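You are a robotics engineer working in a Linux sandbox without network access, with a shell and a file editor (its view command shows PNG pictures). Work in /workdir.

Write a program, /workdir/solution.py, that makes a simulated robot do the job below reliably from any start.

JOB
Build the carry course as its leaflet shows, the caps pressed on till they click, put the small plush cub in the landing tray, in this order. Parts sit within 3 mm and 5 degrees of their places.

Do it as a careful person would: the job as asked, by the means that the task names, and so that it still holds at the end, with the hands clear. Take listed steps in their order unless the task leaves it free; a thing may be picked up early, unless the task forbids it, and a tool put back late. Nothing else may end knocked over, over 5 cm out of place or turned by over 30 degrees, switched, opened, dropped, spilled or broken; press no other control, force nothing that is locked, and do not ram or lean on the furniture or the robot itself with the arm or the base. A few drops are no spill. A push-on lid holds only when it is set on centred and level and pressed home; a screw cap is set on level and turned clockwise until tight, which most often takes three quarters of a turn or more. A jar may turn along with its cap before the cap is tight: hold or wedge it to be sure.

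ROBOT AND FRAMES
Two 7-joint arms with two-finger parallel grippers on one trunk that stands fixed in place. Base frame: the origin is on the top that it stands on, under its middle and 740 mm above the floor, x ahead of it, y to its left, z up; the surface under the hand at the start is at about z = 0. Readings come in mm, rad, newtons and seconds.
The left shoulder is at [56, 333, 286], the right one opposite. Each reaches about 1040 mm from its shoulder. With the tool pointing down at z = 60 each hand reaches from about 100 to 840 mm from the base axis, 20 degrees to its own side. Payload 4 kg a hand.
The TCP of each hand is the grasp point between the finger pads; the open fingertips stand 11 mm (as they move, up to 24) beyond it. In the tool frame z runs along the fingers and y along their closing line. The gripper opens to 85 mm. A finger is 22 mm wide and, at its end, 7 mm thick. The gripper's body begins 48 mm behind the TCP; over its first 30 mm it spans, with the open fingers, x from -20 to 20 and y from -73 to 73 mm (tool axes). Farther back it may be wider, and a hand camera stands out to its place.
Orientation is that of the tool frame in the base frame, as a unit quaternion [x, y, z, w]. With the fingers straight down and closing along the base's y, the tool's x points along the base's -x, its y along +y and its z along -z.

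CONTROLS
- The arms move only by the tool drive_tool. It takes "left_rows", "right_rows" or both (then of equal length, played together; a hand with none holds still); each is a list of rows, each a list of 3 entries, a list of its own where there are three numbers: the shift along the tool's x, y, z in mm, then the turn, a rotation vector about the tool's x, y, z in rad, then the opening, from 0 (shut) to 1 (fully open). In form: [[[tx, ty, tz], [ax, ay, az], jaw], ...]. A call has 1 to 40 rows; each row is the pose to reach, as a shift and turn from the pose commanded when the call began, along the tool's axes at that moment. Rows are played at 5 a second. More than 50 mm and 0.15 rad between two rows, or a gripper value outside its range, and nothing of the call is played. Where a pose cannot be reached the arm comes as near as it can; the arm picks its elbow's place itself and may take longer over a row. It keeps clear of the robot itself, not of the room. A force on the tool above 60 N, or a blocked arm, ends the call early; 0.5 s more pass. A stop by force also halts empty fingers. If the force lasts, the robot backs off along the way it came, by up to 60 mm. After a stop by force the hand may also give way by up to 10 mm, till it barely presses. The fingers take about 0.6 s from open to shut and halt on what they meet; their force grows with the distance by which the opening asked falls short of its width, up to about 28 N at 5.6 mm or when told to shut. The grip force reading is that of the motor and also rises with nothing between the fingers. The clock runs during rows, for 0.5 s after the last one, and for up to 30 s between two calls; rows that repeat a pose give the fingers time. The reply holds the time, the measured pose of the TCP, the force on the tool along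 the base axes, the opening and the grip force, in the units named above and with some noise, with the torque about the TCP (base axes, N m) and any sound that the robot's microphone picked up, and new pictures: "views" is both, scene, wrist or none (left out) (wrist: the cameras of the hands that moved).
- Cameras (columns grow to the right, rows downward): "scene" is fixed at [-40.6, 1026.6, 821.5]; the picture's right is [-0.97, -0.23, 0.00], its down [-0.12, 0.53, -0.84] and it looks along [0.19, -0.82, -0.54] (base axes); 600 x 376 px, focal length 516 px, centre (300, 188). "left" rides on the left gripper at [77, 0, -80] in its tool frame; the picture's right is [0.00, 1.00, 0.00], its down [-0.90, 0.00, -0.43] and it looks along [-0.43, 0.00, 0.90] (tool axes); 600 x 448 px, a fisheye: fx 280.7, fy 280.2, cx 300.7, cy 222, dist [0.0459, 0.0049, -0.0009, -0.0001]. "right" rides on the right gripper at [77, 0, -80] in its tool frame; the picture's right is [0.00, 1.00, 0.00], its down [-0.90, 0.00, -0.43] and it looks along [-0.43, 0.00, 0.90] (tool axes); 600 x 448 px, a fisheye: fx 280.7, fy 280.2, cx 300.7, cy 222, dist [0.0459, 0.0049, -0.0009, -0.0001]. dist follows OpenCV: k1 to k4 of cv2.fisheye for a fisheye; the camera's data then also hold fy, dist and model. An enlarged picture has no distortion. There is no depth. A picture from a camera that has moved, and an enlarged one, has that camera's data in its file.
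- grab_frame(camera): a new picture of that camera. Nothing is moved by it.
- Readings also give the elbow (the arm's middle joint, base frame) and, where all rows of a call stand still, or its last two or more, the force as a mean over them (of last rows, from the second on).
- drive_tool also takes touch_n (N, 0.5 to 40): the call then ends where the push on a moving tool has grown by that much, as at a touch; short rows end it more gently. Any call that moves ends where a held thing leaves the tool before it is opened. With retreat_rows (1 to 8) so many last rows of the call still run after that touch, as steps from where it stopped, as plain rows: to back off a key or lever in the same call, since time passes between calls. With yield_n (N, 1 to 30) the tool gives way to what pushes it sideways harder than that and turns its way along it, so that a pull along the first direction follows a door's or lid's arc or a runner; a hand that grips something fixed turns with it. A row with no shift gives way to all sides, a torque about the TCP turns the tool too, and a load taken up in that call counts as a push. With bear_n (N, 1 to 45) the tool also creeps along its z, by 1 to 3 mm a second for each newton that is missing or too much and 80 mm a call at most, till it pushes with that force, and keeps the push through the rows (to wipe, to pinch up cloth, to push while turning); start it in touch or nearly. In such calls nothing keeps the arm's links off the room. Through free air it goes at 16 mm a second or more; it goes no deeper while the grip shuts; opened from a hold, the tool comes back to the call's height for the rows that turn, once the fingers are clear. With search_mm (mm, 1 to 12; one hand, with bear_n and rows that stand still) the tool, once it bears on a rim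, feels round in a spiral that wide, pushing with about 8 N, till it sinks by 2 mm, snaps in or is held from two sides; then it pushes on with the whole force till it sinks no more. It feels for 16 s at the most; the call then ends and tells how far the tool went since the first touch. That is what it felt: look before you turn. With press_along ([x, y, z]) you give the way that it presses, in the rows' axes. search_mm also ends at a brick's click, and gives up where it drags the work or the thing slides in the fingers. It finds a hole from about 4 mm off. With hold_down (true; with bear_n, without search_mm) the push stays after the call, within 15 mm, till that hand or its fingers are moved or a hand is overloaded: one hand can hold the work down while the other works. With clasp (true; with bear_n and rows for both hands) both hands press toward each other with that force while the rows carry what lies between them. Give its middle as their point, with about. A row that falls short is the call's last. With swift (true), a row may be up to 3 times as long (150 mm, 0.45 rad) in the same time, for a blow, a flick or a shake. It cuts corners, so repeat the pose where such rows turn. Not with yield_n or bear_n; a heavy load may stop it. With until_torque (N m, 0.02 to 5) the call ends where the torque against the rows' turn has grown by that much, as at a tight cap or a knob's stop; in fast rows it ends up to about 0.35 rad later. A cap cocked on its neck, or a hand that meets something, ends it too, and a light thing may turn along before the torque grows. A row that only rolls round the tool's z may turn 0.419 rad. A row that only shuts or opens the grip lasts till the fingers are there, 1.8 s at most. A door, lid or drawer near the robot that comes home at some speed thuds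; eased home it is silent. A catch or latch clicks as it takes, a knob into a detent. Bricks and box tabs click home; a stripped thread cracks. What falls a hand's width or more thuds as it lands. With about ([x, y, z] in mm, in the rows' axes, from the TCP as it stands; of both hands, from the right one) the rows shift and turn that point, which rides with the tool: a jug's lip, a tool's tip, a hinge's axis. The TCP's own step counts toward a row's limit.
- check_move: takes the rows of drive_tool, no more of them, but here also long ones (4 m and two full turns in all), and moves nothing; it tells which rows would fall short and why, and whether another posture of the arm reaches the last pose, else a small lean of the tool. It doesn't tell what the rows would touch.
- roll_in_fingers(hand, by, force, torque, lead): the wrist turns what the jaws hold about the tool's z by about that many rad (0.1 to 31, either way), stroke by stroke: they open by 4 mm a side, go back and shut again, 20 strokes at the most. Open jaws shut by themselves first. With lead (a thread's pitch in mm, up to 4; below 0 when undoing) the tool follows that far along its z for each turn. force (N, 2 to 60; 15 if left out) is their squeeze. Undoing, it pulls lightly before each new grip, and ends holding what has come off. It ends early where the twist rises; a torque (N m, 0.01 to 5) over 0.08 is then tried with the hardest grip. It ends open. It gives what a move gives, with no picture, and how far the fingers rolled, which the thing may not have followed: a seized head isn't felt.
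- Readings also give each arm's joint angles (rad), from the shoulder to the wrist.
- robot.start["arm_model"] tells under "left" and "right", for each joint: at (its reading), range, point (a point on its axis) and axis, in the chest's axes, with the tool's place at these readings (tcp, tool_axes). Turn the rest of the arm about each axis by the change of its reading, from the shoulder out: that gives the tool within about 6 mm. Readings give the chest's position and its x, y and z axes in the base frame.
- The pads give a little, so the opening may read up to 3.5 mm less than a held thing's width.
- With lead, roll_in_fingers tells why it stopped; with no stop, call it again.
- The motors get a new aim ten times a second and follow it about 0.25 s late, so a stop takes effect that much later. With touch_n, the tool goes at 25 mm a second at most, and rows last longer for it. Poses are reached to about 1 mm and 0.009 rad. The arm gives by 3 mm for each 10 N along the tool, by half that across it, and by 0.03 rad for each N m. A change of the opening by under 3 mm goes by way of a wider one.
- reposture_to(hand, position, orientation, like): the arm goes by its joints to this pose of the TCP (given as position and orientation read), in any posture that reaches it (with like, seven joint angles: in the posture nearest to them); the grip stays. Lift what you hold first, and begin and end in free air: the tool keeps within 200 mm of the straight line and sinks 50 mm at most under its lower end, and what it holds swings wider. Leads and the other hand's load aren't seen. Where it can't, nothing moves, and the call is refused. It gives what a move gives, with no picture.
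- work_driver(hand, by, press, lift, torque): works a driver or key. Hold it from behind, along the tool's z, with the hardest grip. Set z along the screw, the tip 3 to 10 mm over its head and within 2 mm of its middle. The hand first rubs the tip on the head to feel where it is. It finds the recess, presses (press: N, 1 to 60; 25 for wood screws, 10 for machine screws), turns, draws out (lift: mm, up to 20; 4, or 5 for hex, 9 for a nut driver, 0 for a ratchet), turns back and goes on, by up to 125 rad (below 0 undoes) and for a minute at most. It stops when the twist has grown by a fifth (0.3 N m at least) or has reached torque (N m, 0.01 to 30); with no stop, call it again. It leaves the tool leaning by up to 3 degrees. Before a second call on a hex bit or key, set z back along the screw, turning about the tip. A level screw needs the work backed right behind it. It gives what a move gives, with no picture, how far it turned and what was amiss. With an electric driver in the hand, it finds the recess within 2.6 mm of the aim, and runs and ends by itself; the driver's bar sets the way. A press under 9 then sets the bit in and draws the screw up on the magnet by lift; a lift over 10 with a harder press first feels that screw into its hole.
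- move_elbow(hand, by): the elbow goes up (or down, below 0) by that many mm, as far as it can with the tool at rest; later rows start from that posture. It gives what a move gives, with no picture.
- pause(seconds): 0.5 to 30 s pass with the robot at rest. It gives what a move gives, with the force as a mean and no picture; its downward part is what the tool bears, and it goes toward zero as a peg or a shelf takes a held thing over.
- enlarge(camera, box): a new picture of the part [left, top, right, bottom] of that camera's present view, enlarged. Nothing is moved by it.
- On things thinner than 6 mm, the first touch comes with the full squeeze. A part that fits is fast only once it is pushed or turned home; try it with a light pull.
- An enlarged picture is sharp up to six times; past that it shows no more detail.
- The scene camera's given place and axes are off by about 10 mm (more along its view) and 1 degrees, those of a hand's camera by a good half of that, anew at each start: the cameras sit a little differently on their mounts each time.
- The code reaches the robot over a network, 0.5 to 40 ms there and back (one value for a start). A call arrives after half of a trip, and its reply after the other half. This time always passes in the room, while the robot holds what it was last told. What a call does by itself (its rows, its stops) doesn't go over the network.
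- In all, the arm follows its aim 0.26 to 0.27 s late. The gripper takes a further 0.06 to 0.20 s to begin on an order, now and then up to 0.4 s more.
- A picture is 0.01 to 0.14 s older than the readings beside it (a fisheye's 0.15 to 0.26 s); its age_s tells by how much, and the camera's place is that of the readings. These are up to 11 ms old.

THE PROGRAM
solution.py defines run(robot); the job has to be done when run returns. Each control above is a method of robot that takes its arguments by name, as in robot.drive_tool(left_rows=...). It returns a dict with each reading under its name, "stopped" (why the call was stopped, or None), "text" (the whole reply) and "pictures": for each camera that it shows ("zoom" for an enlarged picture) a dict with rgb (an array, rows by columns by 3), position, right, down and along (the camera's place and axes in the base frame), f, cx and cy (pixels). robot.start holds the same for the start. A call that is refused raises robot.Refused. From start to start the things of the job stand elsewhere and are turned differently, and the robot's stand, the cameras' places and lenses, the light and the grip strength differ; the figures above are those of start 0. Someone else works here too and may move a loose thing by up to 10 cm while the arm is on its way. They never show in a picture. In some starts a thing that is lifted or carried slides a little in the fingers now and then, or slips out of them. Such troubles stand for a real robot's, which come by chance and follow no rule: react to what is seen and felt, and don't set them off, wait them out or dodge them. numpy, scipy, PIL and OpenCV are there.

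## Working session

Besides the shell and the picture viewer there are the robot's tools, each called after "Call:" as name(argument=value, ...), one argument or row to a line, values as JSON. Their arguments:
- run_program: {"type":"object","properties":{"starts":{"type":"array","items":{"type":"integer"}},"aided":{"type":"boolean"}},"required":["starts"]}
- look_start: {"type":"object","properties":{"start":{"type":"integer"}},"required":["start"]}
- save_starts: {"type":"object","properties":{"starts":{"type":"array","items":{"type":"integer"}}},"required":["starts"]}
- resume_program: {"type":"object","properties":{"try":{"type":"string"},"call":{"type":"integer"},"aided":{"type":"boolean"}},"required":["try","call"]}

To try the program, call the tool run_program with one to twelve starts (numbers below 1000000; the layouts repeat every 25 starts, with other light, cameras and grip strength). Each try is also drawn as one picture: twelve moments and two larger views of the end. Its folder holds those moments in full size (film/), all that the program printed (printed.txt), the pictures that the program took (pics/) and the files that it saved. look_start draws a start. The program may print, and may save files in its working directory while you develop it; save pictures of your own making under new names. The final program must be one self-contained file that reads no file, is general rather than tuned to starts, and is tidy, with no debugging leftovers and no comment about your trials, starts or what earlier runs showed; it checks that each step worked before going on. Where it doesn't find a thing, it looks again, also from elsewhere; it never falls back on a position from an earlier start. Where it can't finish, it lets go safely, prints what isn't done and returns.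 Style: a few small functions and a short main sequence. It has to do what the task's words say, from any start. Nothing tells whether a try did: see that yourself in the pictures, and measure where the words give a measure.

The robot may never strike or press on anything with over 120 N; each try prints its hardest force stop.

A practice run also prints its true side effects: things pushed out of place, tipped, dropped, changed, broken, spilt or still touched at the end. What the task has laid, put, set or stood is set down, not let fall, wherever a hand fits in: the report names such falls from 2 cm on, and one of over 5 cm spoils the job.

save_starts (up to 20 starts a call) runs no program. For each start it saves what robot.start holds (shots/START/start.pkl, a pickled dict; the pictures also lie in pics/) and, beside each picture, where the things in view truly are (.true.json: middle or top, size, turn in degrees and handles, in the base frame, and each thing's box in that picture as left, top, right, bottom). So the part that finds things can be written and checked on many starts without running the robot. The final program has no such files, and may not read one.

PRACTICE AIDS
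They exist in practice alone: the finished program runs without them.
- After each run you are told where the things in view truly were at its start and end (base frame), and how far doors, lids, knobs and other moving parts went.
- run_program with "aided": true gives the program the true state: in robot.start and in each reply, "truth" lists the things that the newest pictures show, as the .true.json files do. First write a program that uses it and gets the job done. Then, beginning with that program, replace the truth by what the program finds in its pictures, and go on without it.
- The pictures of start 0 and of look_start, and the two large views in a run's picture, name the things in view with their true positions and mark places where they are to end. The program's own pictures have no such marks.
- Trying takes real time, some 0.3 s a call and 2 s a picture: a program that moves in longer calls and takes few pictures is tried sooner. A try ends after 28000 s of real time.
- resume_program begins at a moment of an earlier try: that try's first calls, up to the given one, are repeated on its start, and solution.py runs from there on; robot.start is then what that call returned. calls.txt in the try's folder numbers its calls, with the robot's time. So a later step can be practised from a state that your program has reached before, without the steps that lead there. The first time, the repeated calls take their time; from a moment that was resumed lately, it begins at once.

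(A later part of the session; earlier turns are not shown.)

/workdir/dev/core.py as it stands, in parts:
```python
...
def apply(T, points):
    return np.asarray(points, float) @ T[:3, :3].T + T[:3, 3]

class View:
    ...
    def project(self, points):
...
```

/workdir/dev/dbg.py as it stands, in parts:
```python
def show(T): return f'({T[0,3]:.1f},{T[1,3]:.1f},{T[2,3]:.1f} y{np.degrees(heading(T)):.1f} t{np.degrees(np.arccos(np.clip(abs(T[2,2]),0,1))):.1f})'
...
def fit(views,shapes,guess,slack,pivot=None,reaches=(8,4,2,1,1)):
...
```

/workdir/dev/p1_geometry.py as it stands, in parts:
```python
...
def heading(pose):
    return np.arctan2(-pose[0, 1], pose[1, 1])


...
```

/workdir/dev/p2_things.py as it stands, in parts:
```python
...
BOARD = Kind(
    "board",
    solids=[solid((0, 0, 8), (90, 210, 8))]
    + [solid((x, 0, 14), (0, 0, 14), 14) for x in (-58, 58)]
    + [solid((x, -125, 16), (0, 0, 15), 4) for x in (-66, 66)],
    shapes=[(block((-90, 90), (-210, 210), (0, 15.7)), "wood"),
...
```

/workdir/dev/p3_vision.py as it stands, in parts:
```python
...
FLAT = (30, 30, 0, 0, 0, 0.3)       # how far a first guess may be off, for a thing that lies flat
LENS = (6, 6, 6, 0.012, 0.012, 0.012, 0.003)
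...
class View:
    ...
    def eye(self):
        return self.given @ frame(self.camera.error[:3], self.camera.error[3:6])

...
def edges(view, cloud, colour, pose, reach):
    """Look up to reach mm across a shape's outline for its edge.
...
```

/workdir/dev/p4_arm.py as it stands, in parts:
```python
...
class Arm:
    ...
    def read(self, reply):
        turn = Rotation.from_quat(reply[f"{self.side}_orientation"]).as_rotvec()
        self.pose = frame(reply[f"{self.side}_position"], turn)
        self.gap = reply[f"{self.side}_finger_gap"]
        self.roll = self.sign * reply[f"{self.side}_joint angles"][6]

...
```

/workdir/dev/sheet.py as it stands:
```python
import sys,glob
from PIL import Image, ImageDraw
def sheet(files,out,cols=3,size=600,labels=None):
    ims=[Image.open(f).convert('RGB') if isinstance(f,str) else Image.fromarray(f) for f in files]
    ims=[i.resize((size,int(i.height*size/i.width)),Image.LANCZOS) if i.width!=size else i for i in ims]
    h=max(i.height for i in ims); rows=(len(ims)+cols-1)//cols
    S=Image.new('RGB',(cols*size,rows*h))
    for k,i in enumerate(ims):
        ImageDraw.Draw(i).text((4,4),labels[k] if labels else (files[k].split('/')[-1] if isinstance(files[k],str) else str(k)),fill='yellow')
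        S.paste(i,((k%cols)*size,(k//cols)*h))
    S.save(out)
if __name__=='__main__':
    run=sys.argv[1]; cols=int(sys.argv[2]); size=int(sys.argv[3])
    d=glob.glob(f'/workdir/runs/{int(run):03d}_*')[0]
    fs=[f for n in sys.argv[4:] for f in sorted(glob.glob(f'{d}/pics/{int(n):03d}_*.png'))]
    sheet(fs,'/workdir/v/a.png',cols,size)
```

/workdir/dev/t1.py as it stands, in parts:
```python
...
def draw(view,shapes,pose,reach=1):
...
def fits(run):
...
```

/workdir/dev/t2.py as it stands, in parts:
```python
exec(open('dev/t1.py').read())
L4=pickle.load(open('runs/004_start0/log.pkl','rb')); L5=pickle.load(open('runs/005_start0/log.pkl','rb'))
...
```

View /workdir/v/a.png

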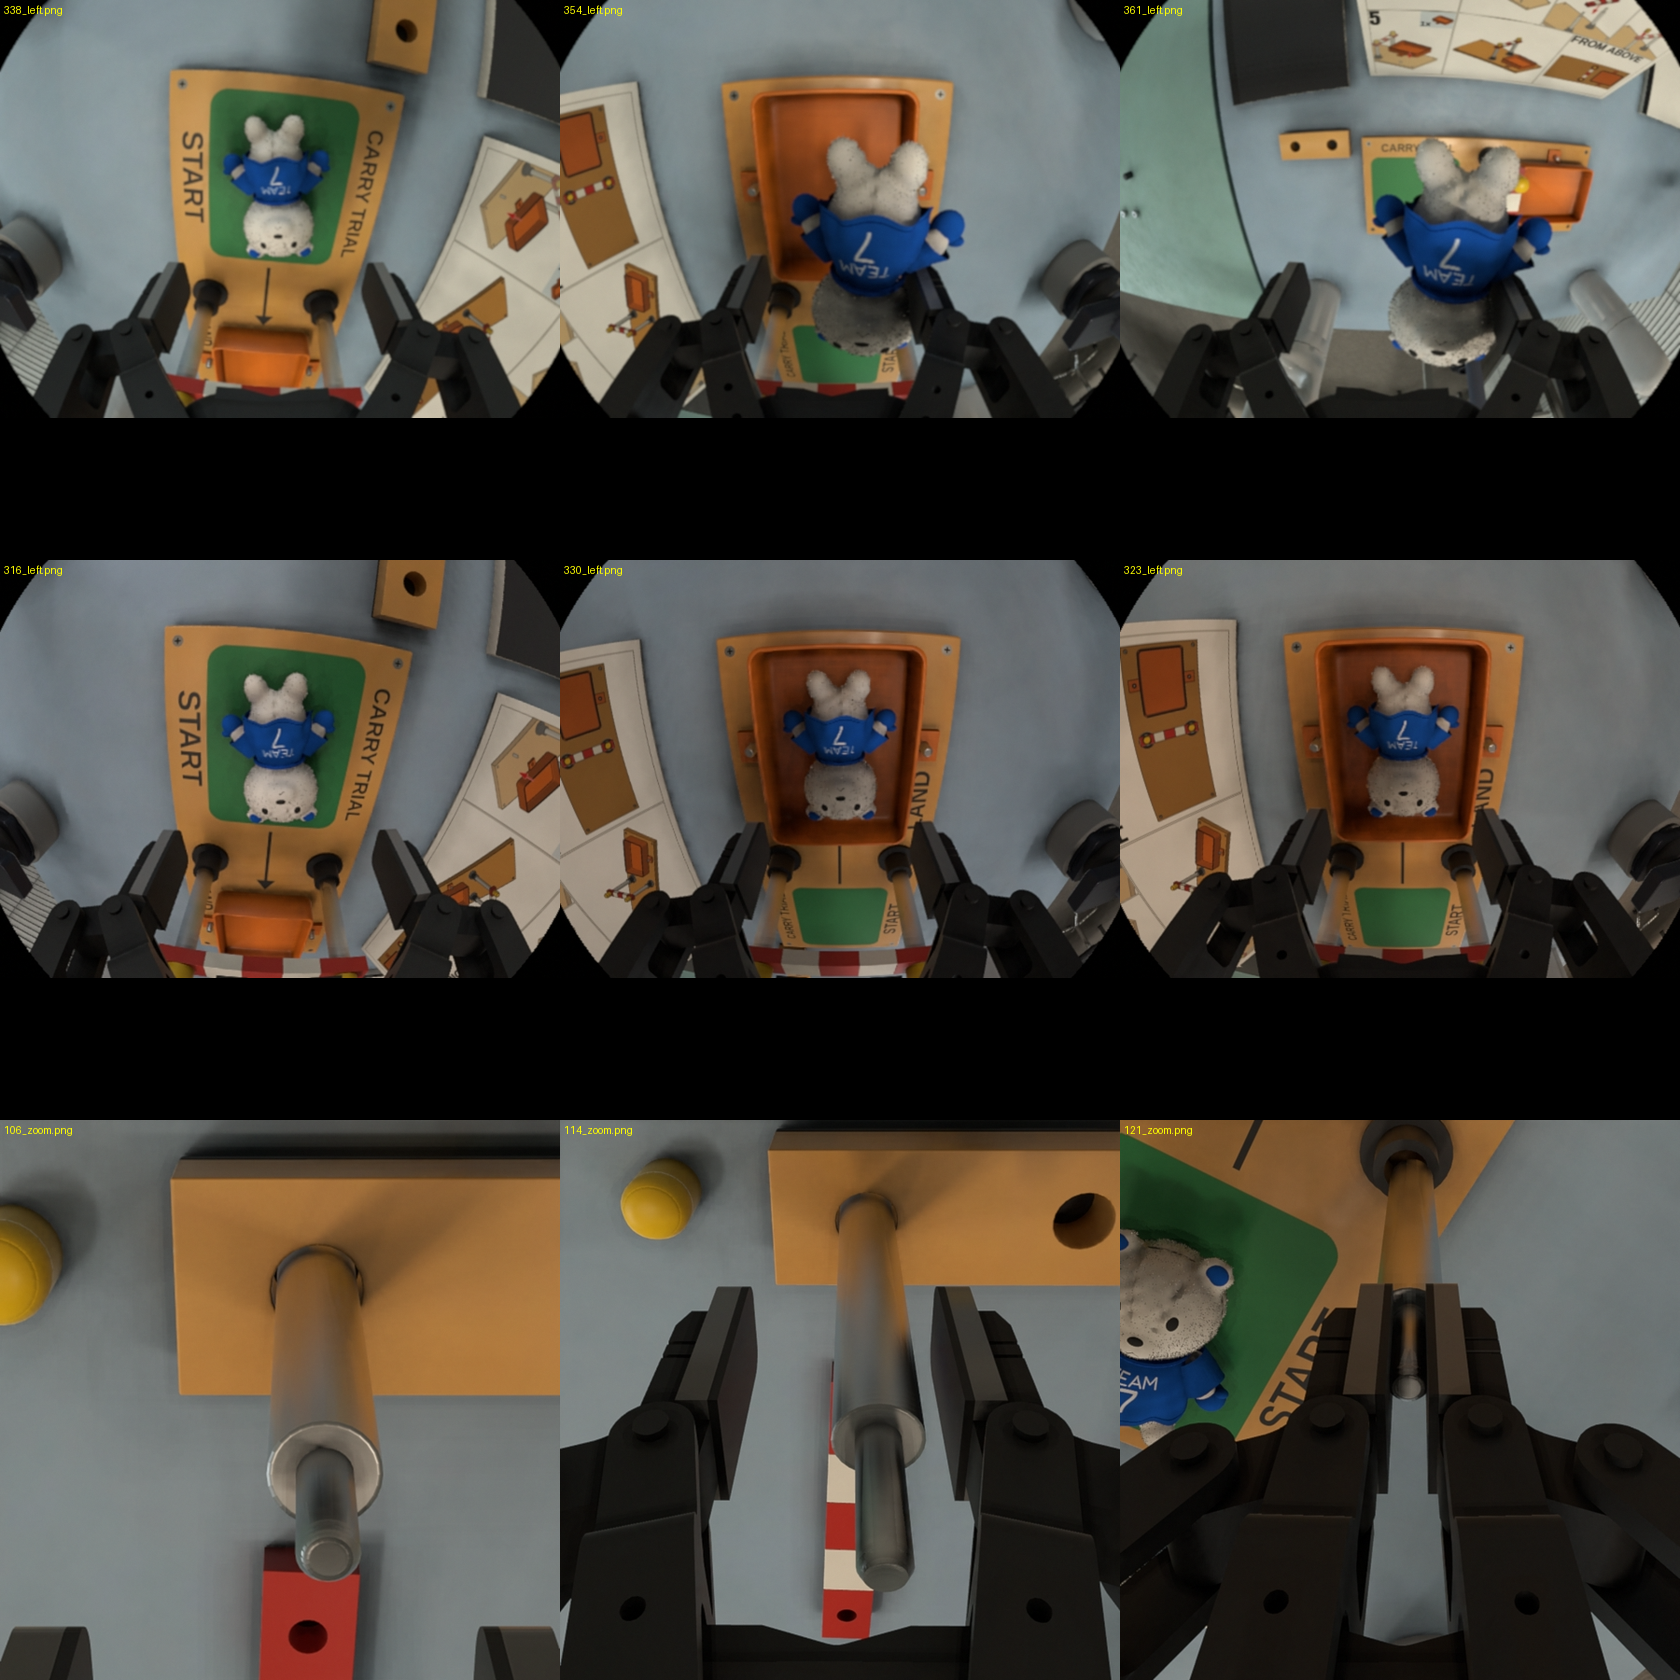

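```bash
cd /workdir && cat > /tmp/a.py <<'E'
exec(open('dev/t1.py').read())
F=fits('009'); ims=[]
for e in F:
    if e['kind']!='board': continue
    V=e['views'](); p,s=fit(V,BOARD.shapes,e['guess'],FLAT+LENS)
    print(e['run'],show(p),round(s,2),e['cam'].error*[1,1,1,1e3,1e3,1e3,1e3])
    for v in V:
        q,s=fit([v],BOARD.shapes,p,(3,3,3,0,0,0.02),reaches=(2,1,1)); 
        out=[]
        for sh in BOARD.shapes:
            ed=edges(v,*sh,p,1); ed=ed[ed[:,7]>0]
            z=v.data['f']/norm(apply(p,ed[:,:3])-v.eye()[:3,3],axis=1)
            m=((ed[:,3:5]-v.project(apply(p,ed[:,:3])))*ed[:,5:7]).sum(1)/z
            out.append(f'{np.median(m):.2f}/{np.median(abs(m)):.2f}({len(m)})' if len(m) else '-')
        print('    ',q[:3,3],round(np.degrees(heading(q)),2),round(s,2),*out,'age',v.data['age_s'])
        if len(ims)<8: ims.append(draw(v,BOARD.shapes,p))
sheet(ims,'v/a.png',4,480)
E
python3 /tmp/a.py
```

```text
009_start0 (320.8,0.2,0.0 y0.1 t0.0) 0.9 [-1.88  2.18  2.43 -0.86 -0.36  1.75 -4.27]
     [320.67   0.41  -0.5 ] 0.16 0.87 -0.47/0.47(111) 0.08/0.09(149) -0.00/0.07(30) -0.00/0.07(102) 0.12/0.15(104) age 0.229
     [320.79   0.33   0.34] 0.13 0.93 -0.23/0.24(101) 0.26/0.26(160) 0.18/0.24(32) 0.01/0.11(101) -0.09/0.23(100) age 0.247
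     [320.8    0.21  -0.03] 0.11 0.87 -0.35/0.35(103) 0.08/0.08(103) 0.07/0.09(31) -0.00/0.12(100) 0.05/0.15(103) age 0.24
     [320.81   0.29  -0.24] 0.11 0.94 -0.32/0.32(115) 0.12/0.12(117) 0.07/0.09(34) -0.01/0.09(102) 0.04/0.12(103) age 0.243
009_start0 (320.0,0.2,0.0 y-0.3 t0.0) 0.88 [ 2.8  -2.79 -5.09  4.29 -0.64  4.56 -2.67]
     [319.96   0.13  -0.24] -0.24 0.87 -0.39/0.40(118) -0.08/0.08(160) -0.21/0.21(26) -0.30/0.33(102) -0.06/0.18(104) age 0.215
     [319.95   0.28   0.03] -0.27 0.82 -0.08/0.12(102) -0.16/0.16(47) -0.12/0.12(31) -0.19/0.31(102) -0.22/0.37(100) age 0.201
     [320.04   0.19  -0.14] -0.27 0.84 -0.52/0.52(98) 0.01/0.08(132) -0.01/0.04(30) -0.18/0.23(101) 0.02/0.22(103) age 0.204
     [319.97   0.15   0.16] -0.24 0.95 -0.25/0.25(112) 0.12/0.12(160) 0.02/0.10(31) -0.14/0.22(102) 0.01/0.28(103) age 0.206
009_start2 (320.6,0.9,0.0 y0.3 t0.0) 0.88 [-1.66 -5.05 -6.21  7.48 11.23 -6.48 -3.95]
     [320.54   1.14  -0.74] 0.39 0.86 -0.67/0.67(104) 0.01/0.03(150) -0.05/0.05(25) -0.02/0.19(102) 0.07/0.20(104) age 0.213
     [320.53   0.87   0.58] 0.32 0.93 -0.10/0.15(97) 0.26/0.26(160) 0.27/0.49(29) -0.03/0.26(101) -0.23/0.45(100) age 0.211
     [320.66   0.96  -0.22] 0.32 0.87 -0.58/0.58(109) 0.01/0.06(123) -0.05/0.06(31) -0.04/0.20(100) -0.01/0.25(102) age 0.199
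     [320.51   0.93   0.05] 0.33 0.91 -0.17/0.17(112) -0.06/0.10(101) -0.09/0.12(33) -0.02/0.20(102) -0.02/0.11(103) age 0.197
009_start2 (319.8,0.2,0.0 y-0.2 t0.0) 0.87 [ 1.04 -4.6   4.94 -3.29 -2.6   7.71 -1.39]
     [319.68   0.17  -0.18] -0.17 0.88 -0.31/0.31(106) 0.01/0.10(160) -0.15/0.15(28) -0.15/0.20(102) -0.04/0.10(104) age 0.184
     [319.73   0.24  -0.02] -0.17 0.84 -0.12/0.12(97) -0.13/0.19(50) -0.07/0.08(32) -0.11/0.20(102) -0.14/0.26(93) age 0.182
     [319.77   0.31  -0.16] -0.19 0.83 -0.55/0.55(98) 0.08/0.10(126) 0.01/0.06(33) -0.11/0.17(97) 0.00/0.15(102) age 0.18
     [319.77   0.22   0.13] -0.2 0.94 -0.23/0.23(111) 0.12/0.12(160) 0.05/0.11(31) -0.04/0.15(102) -0.01/0.18(103) age 0.192
009_start4 (320.8,0.1,0.0 y-0.1 t0.0) 0.89 [ 9.62  5.37 -5.56  2.97 -2.91  6.01 -2.28]
     [320.47   0.62  -0.9 ] -0.12 0.85 -0.49/0.49(106) -0.08/0.10(149) -0.13/0.15(24) -0.14/0.23(102) -0.05/0.18(104) age 0.162
     [320.83   0.21   0.27] -0.11 0.91 -0.27/0.32(100) 0.14/0.14(160) -0.57/0.57(23) -0.12/0.16(102) -0.16/0.41(100) age 0.162
     [320.77   0.16   0.05] -0.13 0.86 -0.15/0.18(99) 0.02/0.10(114) -0.03/0.11(31) -0.08/0.23(97) 0.01/0.20(103) age 0.192
     [320.77   0.11  -0.25] -0.13 0.91 -0.22/0.22(114) 0.06/0.06(116) 0.05/0.07(31) -0.05/0.11(102) 0.09/0.21(103) age 0.19
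009_start4 (320.0,0.3,0.0 y-0.3 t0.0) 0.86 [  2.26   4.49  -8.57  -8.97 -11.59   4.61  -2.27]
     [319.92   0.15  -0.29] -0.24 0.88 -0.42/0.42(112) 0.03/0.09(160) -0.04/0.07(28) -0.14/0.20(102) -0.03/0.18(104) age 0.217
     [319.99   0.56  -0.41] -0.27 0.77 -0.34/0.34(103) -0.02/0.11(38) -0.05/0.06(31) -0.12/0.18(102) -0.17/0.23(92) age 0.207
     [320.07   0.26  -0.1 ] -0.26 0.83 -0.42/0.42(94) 0.04/0.08(127) 0.05/0.10(31) -0.07/0.11(101) 0.07/0.23(103) age 0.204
     [319.95   0.29   0.34] -0.26 0.96 -0.18/0.18(118) 0.25/0.25(160) 0.02/0.16(31) -0.04/0.20(102) 0.02/0.19(103) age 0.202
009_start6 (319.8,-0.3,0.0 y0.2 t0.0) 0.89 [ -1.31  -0.08   0.84 -10.53   5.84   3.07  -3.69]
     [319.79  -0.14  -0.59] 0.25 0.86 -0.57/0.57(121) -0.10/0.10(150) -0.17/0.17(24) -0.15/0.21(102) -0.00/0.21(104) age 0.24
     [319.75  -0.41   0.33] 0.16 0.92 -0.14/0.16(101) 0.17/0.17(160) 0.14/0.19(28) -0.11/0.23(101) -0.41/0.47(101) age 0.237
     [319.81  -0.29  -0.24] 0.15 0.88 -0.44/0.46(105) -0.00/0.07(104) -0.11/0.11(31) -0.13/0.19(99) -0.02/0.24(103) age 0.246
     [319.69  -0.33   0.11] 0.19 0.93 -0.10/0.13(116) -0.14/0.22(117) -0.13/0.16(30) -0.09/0.25(102) -0.02/0.15(103) age 0.23
009_start6 (320.8,-0.1,0.0 y-0.1 t0.0) 0.84 [-0.76  2.68  3.46  9.76  0.66  1.95 -1.97]
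     [320.79  -0.21  -0.46] -0.09 0.87 -0.69/0.69(114) -0.03/0.05(160) -0.08/0.11(27) -0.08/0.19(102) 0.01/0.15(104) age 0.232
     [320.72   0.07   0.33] -0.11 0.81 -0.07/0.08(100) -0.53/0.53(46) -0.07/0.14(31) -0.03/0.40(101) -0.15/0.46(98) age 0.229
     [320.89  -0.21  -0.21] -0.13 0.81 -0.54/0.54(96) 0.08/0.12(118) 0.04/0.17(31) -0.06/0.16(100) 0.07/0.22(103) age 0.227
     [320.62  -0.15   0.19] -0.12 0.95 -0.32/0.32(111) 0.18/0.20(160) -0.07/0.22(31) -0.06/0.19(102) 0.04/0.14(103) age 0.245
```

View /workdir/v/a.png

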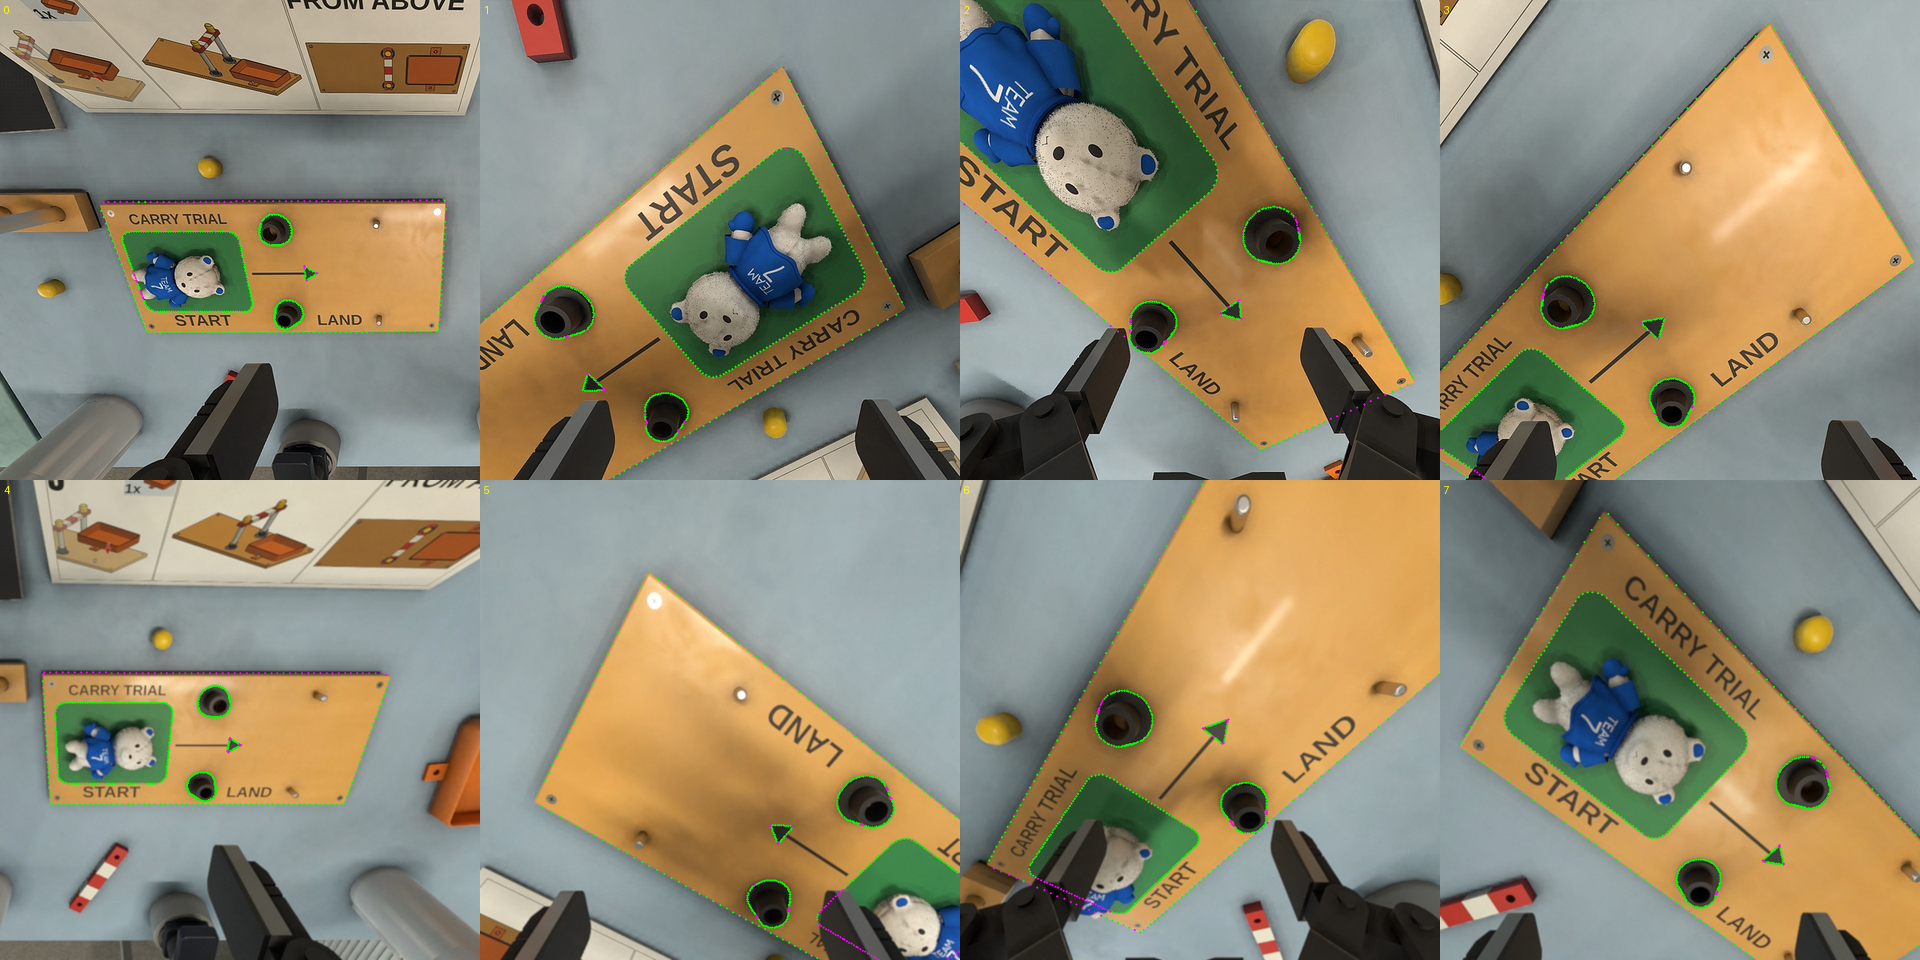

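```bash
cd /workdir; ls dev runs; cat dev/build.sh; cat dev/p1_geometry.py dev/p2_things.py
```

```text
dev:
ba.py
build.sh
cal0.pkl
cal1.pkl
col.py
core.py
dbg.py
ed.py
fk.py
m1.py
m2.py
m3.py
m4.py
p1_geometry.py
p2_things.py
p3_vision.py
p4_arm.py
p5_scene.py
p6_job.py
sheet.py
t1.py
t2.py
t3.py
t4.py
x0.py
x1.py
x2.py
x3.py
x4.py

runs:
002_start0
003_start0
004_start0
005_start0
006_start9
007_start12
007_start6
008_start0
008_start1
009_start0
009_start2
009_start4
009_start6
#!/bin/bash
# usage: build.sh [final]
cd /workdir
if [ "$1" = final ]; then cat dev/p[1-9]_*.py | grep -v '#D$' > solution.py
else (cat dev/p[1-9]_*.py; echo; cat dev/dbg.py $1) > solution.py; fi
python3 -c "import solution" && wc -l solution.py
"""Build the carry course (posts, crossbar, caps, tray) and put the plush cub in the tray.

Both hand cameras are first calibrated on the board. Each part is then found in a picture,
gripped where the hand has most room, measured again in the fingers, lowered by touch and
checked in its seat. Lengths are in mm and angles in rad. Poses are 4 x 4 matrices; a part's
own frame lies in the middle of its underside, z up, x along its length.
"""
from dataclasses import dataclass
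from functools import cache
from itertools import chain, islice, product

import cv2
import numpy as np
from numpy.linalg import inv, norm
from scipy.spatial.transform import Rotation


class Trouble(Exception):
    """A step did not work out."""


# ---------------------------------------------------------------------------- geometry

def frame(place=(0, 0, 0), turn=(0, 0, 0)):
    pose = np.eye(4)
    pose[:3, :3] = cv2.Rodrigues(np.array(turn, float))[0]
    pose[:3, 3] = place
    return pose


def level(x=0, y=0, z=0, yaw=0):
    return frame((x, y, z), (0, 0, yaw))


def downward(x, y, z, yaw, tilt=0):
    """A tool pose with the fingers down, tilted about their closing line."""
    return level(x, y, z, yaw) @ frame(turn=(0, np.pi - tilt, 0))


def raised(pose, height):
    return level(z=height) @ pose


def backed(pose, distance):
    return pose @ level(z=-distance)


def apply(pose, points):
    return np.asarray(points, float) @ pose[:3, :3].T + pose[:3, 3]


def offset(start, end):
    """The shift and the turn from one pose to another, in the first one's axes."""
    step = inv(start) @ end
    return step[:3, 3], Rotation.from_matrix(step[:3, :3]).as_rotvec()


def apart(one, other):
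    return norm(one[:3, 3] - other[:3, 3])


def heading(pose):
    return np.arctan2(-pose[0, 1], pose[1, 1])


def wrapped(angle):
    return (angle + np.pi) % (2 * np.pi) - np.pi


def between(start, end, shift=40, turn=0.12):
    """Poses on the straight way to end, at most that far from each other."""
    way, swing = offset(start, end)
    count = int(max(norm(way) / shift, norm(swing) / turn)) + 1
    return [start @ frame(way * i / count, swing * i / count) for i in range(1, count + 1)]


def rings(profile, x=0, y=0):
    """Points on a turned body, given as (radius, height) pairs."""
    around = np.linspace(0, 2 * np.pi, 48, endpoint=False)
    return np.array([(x + r * np.cos(a), y + r * np.sin(a), z) for r, z in profile for a in around])


def block(xs, ys, zs, rounding=0):
    """Points on a block; its upright edges may be rounded off by that much more."""
    if not rounding:
        return np.array(list(product(xs, ys, zs)), float)
    return np.vstack([rings([(rounding, z) for z in zs], x, y) for x, y in product(xs, ys)])


def solid(centre, half, radius=0, turn=(0, 0, 0)):
    """Something to keep clear of: a box that is swollen by radius."""
    return frame(centre, turn), np.array(half, float), radius


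def room(poses, balls, solids):
    """How far a body of balls (x, y, z, radius) stays from the solids: a row for each of its poses."""
    places, halves, radii = (np.array(column) for column in zip(*solids))
    inward = (inv(places) @ np.array(poses)[:, None])[..., :3, :]
    beyond = abs(inward[..., :3] @ balls[:, :3].T + inward[..., 3:]) - halves[..., None]
    distance = np.sqrt((np.maximum(beyond, 0) ** 2).sum(2)) + np.minimum(beyond.max(2), 0)
    return (distance - balls[:, 3]).min(2) - radii


# ---------------------------------------------------------------------------- the things

@dataclass(eq=False)
class Kind:
    """What is known of one kind of thing."""
    name: str
    solids: list            # its bulk
    shapes: list = ()       # convex point clouds with their colours, for fitting its edges
    patches: list = ()      # (colour, x, y, half length, half width, weight), seen from above
    patch_height: float = 0
    yaws: tuple = (0,)      # the turns in which the patches are tried
    holds: list = ()        # (x, y, yaw) of the fingers on it
    tip_heights: tuple = ()
    openings: tuple = ()
    width: float = 0        # between the shut fingers
    release: float = 0      # the opening that lets it go in its seat
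    depth: float = 0        # how far it slides into its seat
    alike: tuple = (0, np.pi)   # turns that leave it looking the same
    count: int = 1


@dataclass(eq=False)
class Thing:
    kind: Kind
    pose: np.ndarray
    seated: bool = False

    def points(self):
        return apply(self.pose, np.vstack([cloud for cloud, _ in self.kind.shapes]))

    def solids(self):
        return [(self.pose @ pose, half, radius) for pose, half, radius in self.kind.solids]


def turns(step, start=0, end=360):
    return tuple(np.radians(np.arange(start, end, step)))


BOARD = Kind(
    "board",
    solids=[solid((0, 0, 8), (90, 210, 8))]
    + [solid((x, 0, 14), (0, 0, 14), 14) for x in (-58, 58)]
    + [solid((x, -125, 16), (0, 0, 15), 4) for x in (-66, 66)],
    shapes=[(block((-90, 90), (-210, 210), (0, 15.7)), "wood"),
            (block((-42.2, 42.2), (63.2, 183), (16,), 14), "green"),
            (np.array([(-10.2, -28.5, 16), (10.2, -28.5, 16), (0, -45, 16)]), "dark")]
    + [(rings([(19.1, 16), (19.1, 17), (12.5, 40)], x), "dark") for x in (-58, 58)],
    patches=[("green", 0, 123, 54, 72, 0.6), ("wood", 0, -85, 88, 123, 0.6),
             ("wood", -73, 123, 15, 85, 0.1), ("wood", 73, 123, 15, 85, 0.1),
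             ("wood", -100, 0, 8, 210, -0.2), ("wood", 100, 0, 8, 210, -0.2)],
    patch_height=16, yaws=turns(5))

HOLDER = Kind(
    "post holder",
    solids=[solid((0, 0, 10), (60, 21, 10))],
    shapes=[(block((-60.2, 60.2), (-21, 21), (0, 20)), "wood")],
    patches=[("wood", 0, 0, 58, 19, 1), ("wood", 0, -33, 58, 7, -0.5), ("wood", 0, 33, 58, 7, -0.5),
             ("wood", -70, 0, 6, 19, -0.2), ("wood", 70, 0, 6, 19, -0.2)],
    patch_height=16, yaws=turns(6, 0, 180))

LEAFLET = Kind(
    "leaflet",
    solids=[solid((48, 0, 133), (0, 225, 141), 5, (0, 0.35, 0)),
            solid((145, 0, 133), (0, 225, 141), 5, (0, -0.35, 0))],
    patches=[("white", 9, 0, 8, 205, 1), ("table", -12, 0, 9, 205, 0.3), ("white", -12, 0, 9, 205, -1),
             ("white", 9, -228, 8, 12, -0.2), ("white", 9, 228, 8, 12, -0.2)],
    yaws=turns(2, -44, 46))

POST = Kind(
    "post",
    solids=[solid((0, 0, 65), (0, 0, 58), 8)],
    shapes=[(rings([(7.2, 0), (8, 0.8), (8, 105.2)]), None), (rings([(7.9, 105.4)]), None),
            (rings([(3.95, 106), (3.95, 129), (3, 130)]), None)],
    holds=[(0, 0, yaw) for yaw in turns(30)], tip_heights=(72,), openings=(38,),
    width=16, release=36, depth=24, alike=turns(30), count=2)

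BAR = Kind(
    "crossbar",
    solids=[solid((0, 0, 6), (75, 11, 6))],
    shapes=[(block((-75, 75), (-11, 11), (0, 12)), "striped")]
    + [(block((14 * s, 40 * s), (-11, 11), (12,)), "white") for s in (-1, 1)]
    + [(rings([(4.5, 12)], x), None) for x in (-58, 58)],
    patches=[("red", x, 0, 13, 9, 0.25) for x in (-57, 0, 57)]
    + [("white", x, 0, 11, 9, 0.2) for x in (-27, 27)]
    + [("red", x, 0, 9, 9, -0.3) for x in (-27, 27)],
    patch_height=10, yaws=turns(5, 0, 180),
    holds=[(x, 0, yaw) for x in (0, -15, 15, -30, 30) for yaw in (0, np.pi)],
    tip_heights=(2,), openings=(38, 27), width=22, release=38, depth=25)

CAP = Kind(
    "cap",
    solids=[solid((0, 0, 11), (0, 0, 3), 11)],
    shapes=[(rings([(10.5, 0)] + [(0.8 + 9.7 * np.cos(a), 12.3 + 10 * np.sin(a)) for a in turns(15, 0, 91)]),
             "yellow")],
    patches=[("yellow", 0, 0, 8, 8, 1.2), ("yellow", 0, 0, 24, 24, -1)], patch_height=13,
    holds=[(0, 0, yaw) for yaw in turns(15)], tip_heights=(4, 8), openings=(37, 27),
    width=21, release=37, depth=13, alike=turns(30), count=2)

TRAY = Kind(
    "tray",
    solids=[solid((0, 0, 2), (75, 54, 2)), solid((0, 0, 2), (13, 79, 2))]
    + [solid((x, 0, 17), (1.5, 54, 17)) for x in (-73.5, 73.5)]
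    + [solid((0, y, 17), (75, 1.5, 17)) for y in (-52.5, 52.5)],
    shapes=[(block((-65, 65), (-44, 44), (0, 33.2), 10), "orange")]
    + [(block((-13, 13), (50 * s, 78.5 * s), (0, 4)), "orange") for s in (-1, 1)]
    + [(rings([(4.6, 4)], 0, y), None) for y in (-66, 66)],
    patches=[("orange", 0, 0, 72, 51, 1.6), ("orange", 0, 0, 92, 70, -1)],
    patch_height=22, yaws=turns(5, 0, 180),
    holds=[(x, y, yaw) for x in (-73.5, 73.5) for y in (0, -20, 20) for yaw in (-np.pi / 2, np.pi / 2)],
    tip_heights=(9,), openings=(26,), width=3, release=24, depth=18)

CUB = Kind(
    "cub",
    solids=[solid((-5, 0, 22), (25, 5, 0), 27), solid((17, 0, 15), (5, 30, 0), 14)],
    patches=[("white", -27, 0, 18, 18, 0.5), ("blue", 15, 0, 11, 30, 0.7), ("white", 42, 0, 8, 17, 0.2),
             ("blue", -25, 0, 18, 30, -0.3)],
    patch_height=28, yaws=turns(6),
    holds=[(-8, 0, yaw) for yaw in (0, np.pi)], tip_heights=(5,), openings=(85,), width=8, release=66, depth=30)

# Places in the board's frame and in the holder's.
POST_SEATS = [level(x, 0, 16) for x in (58, -58)]
BAR_SEAT = level(0, 0, 121)
CAP_SEATS = [level(x, 0, 133) for x in (58, -58)]
TRAY_SEAT = level(0, -125, 16, np.pi / 2)
CUB_SEAT = raised(TRAY_SEAT, 4)
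HOLDER_HOLES = [level(x, 0, 4) for x in (-32, 32)]

# The robot's own columns, and its camera mast with foot and bracket.
ROBOT_SOLIDS = [solid((60, y, z), (0, 0, half), radius) for y in (-330, 330)
                for z, half, radius in ((80, 120, 48), (270, 20, 68))] + [
    solid((0, 0, 20), (0, 0, 20), 52), solid((-5, 0, 95), (78, 26, 16)),
    solid((-75, 0, 500), (0, 0, 420), 25, (0, -0.2, 0))]
TABLE_TOP = solid((0, 0, 0), (2000, 2000, 14))      # as high as a book on it


@cache
def hand_balls(opening):
    """The hand and the wrist as balls in the tool frame, the bulky ones with a margin."""
    balls = [(0, 0, -95, 46), (0, 0, -130, 50), (0, 0, -170, 55), (0, 0, -215, 55), (0, 0, -260, 55),
             (0, 0, -310, 68), (85, 0, -93, 32), (55, 0, -105, 24), (-45, 0, -110, 36),
             (60, -25, -160, 34), (60, 25, -160, 34)]
    for side in (-1, 1):
        pad = side * opening / 2
        for x, (z, thick) in product((-11, 0, 11), ((24, 7), (18, 7), (12, 7), (4, 11), (-5, 16), (-14, 22))):
            balls += [(x, pad, z, 0), (x, pad + side * thick, z, 0)]
        balls += [(0, pad + side * 14, -30, 20), (0, side * (40 + 0.15 * opening), -60, 25)]
    return np.array(balls, float)


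def loaded_balls(kind, grip):
    """The same for a hand that holds a part."""
    balls = list(hand_balls(kind.width))
    for pose, half, radius in kind.solids:
        spread = [np.linspace(-h, h, int(h / 8) + 1 + (h > 0)) for h in half]
        balls += [(*point, radius) for point in apply(inv(grip) @ pose, block(*spread))]
    return np.array(balls)
```

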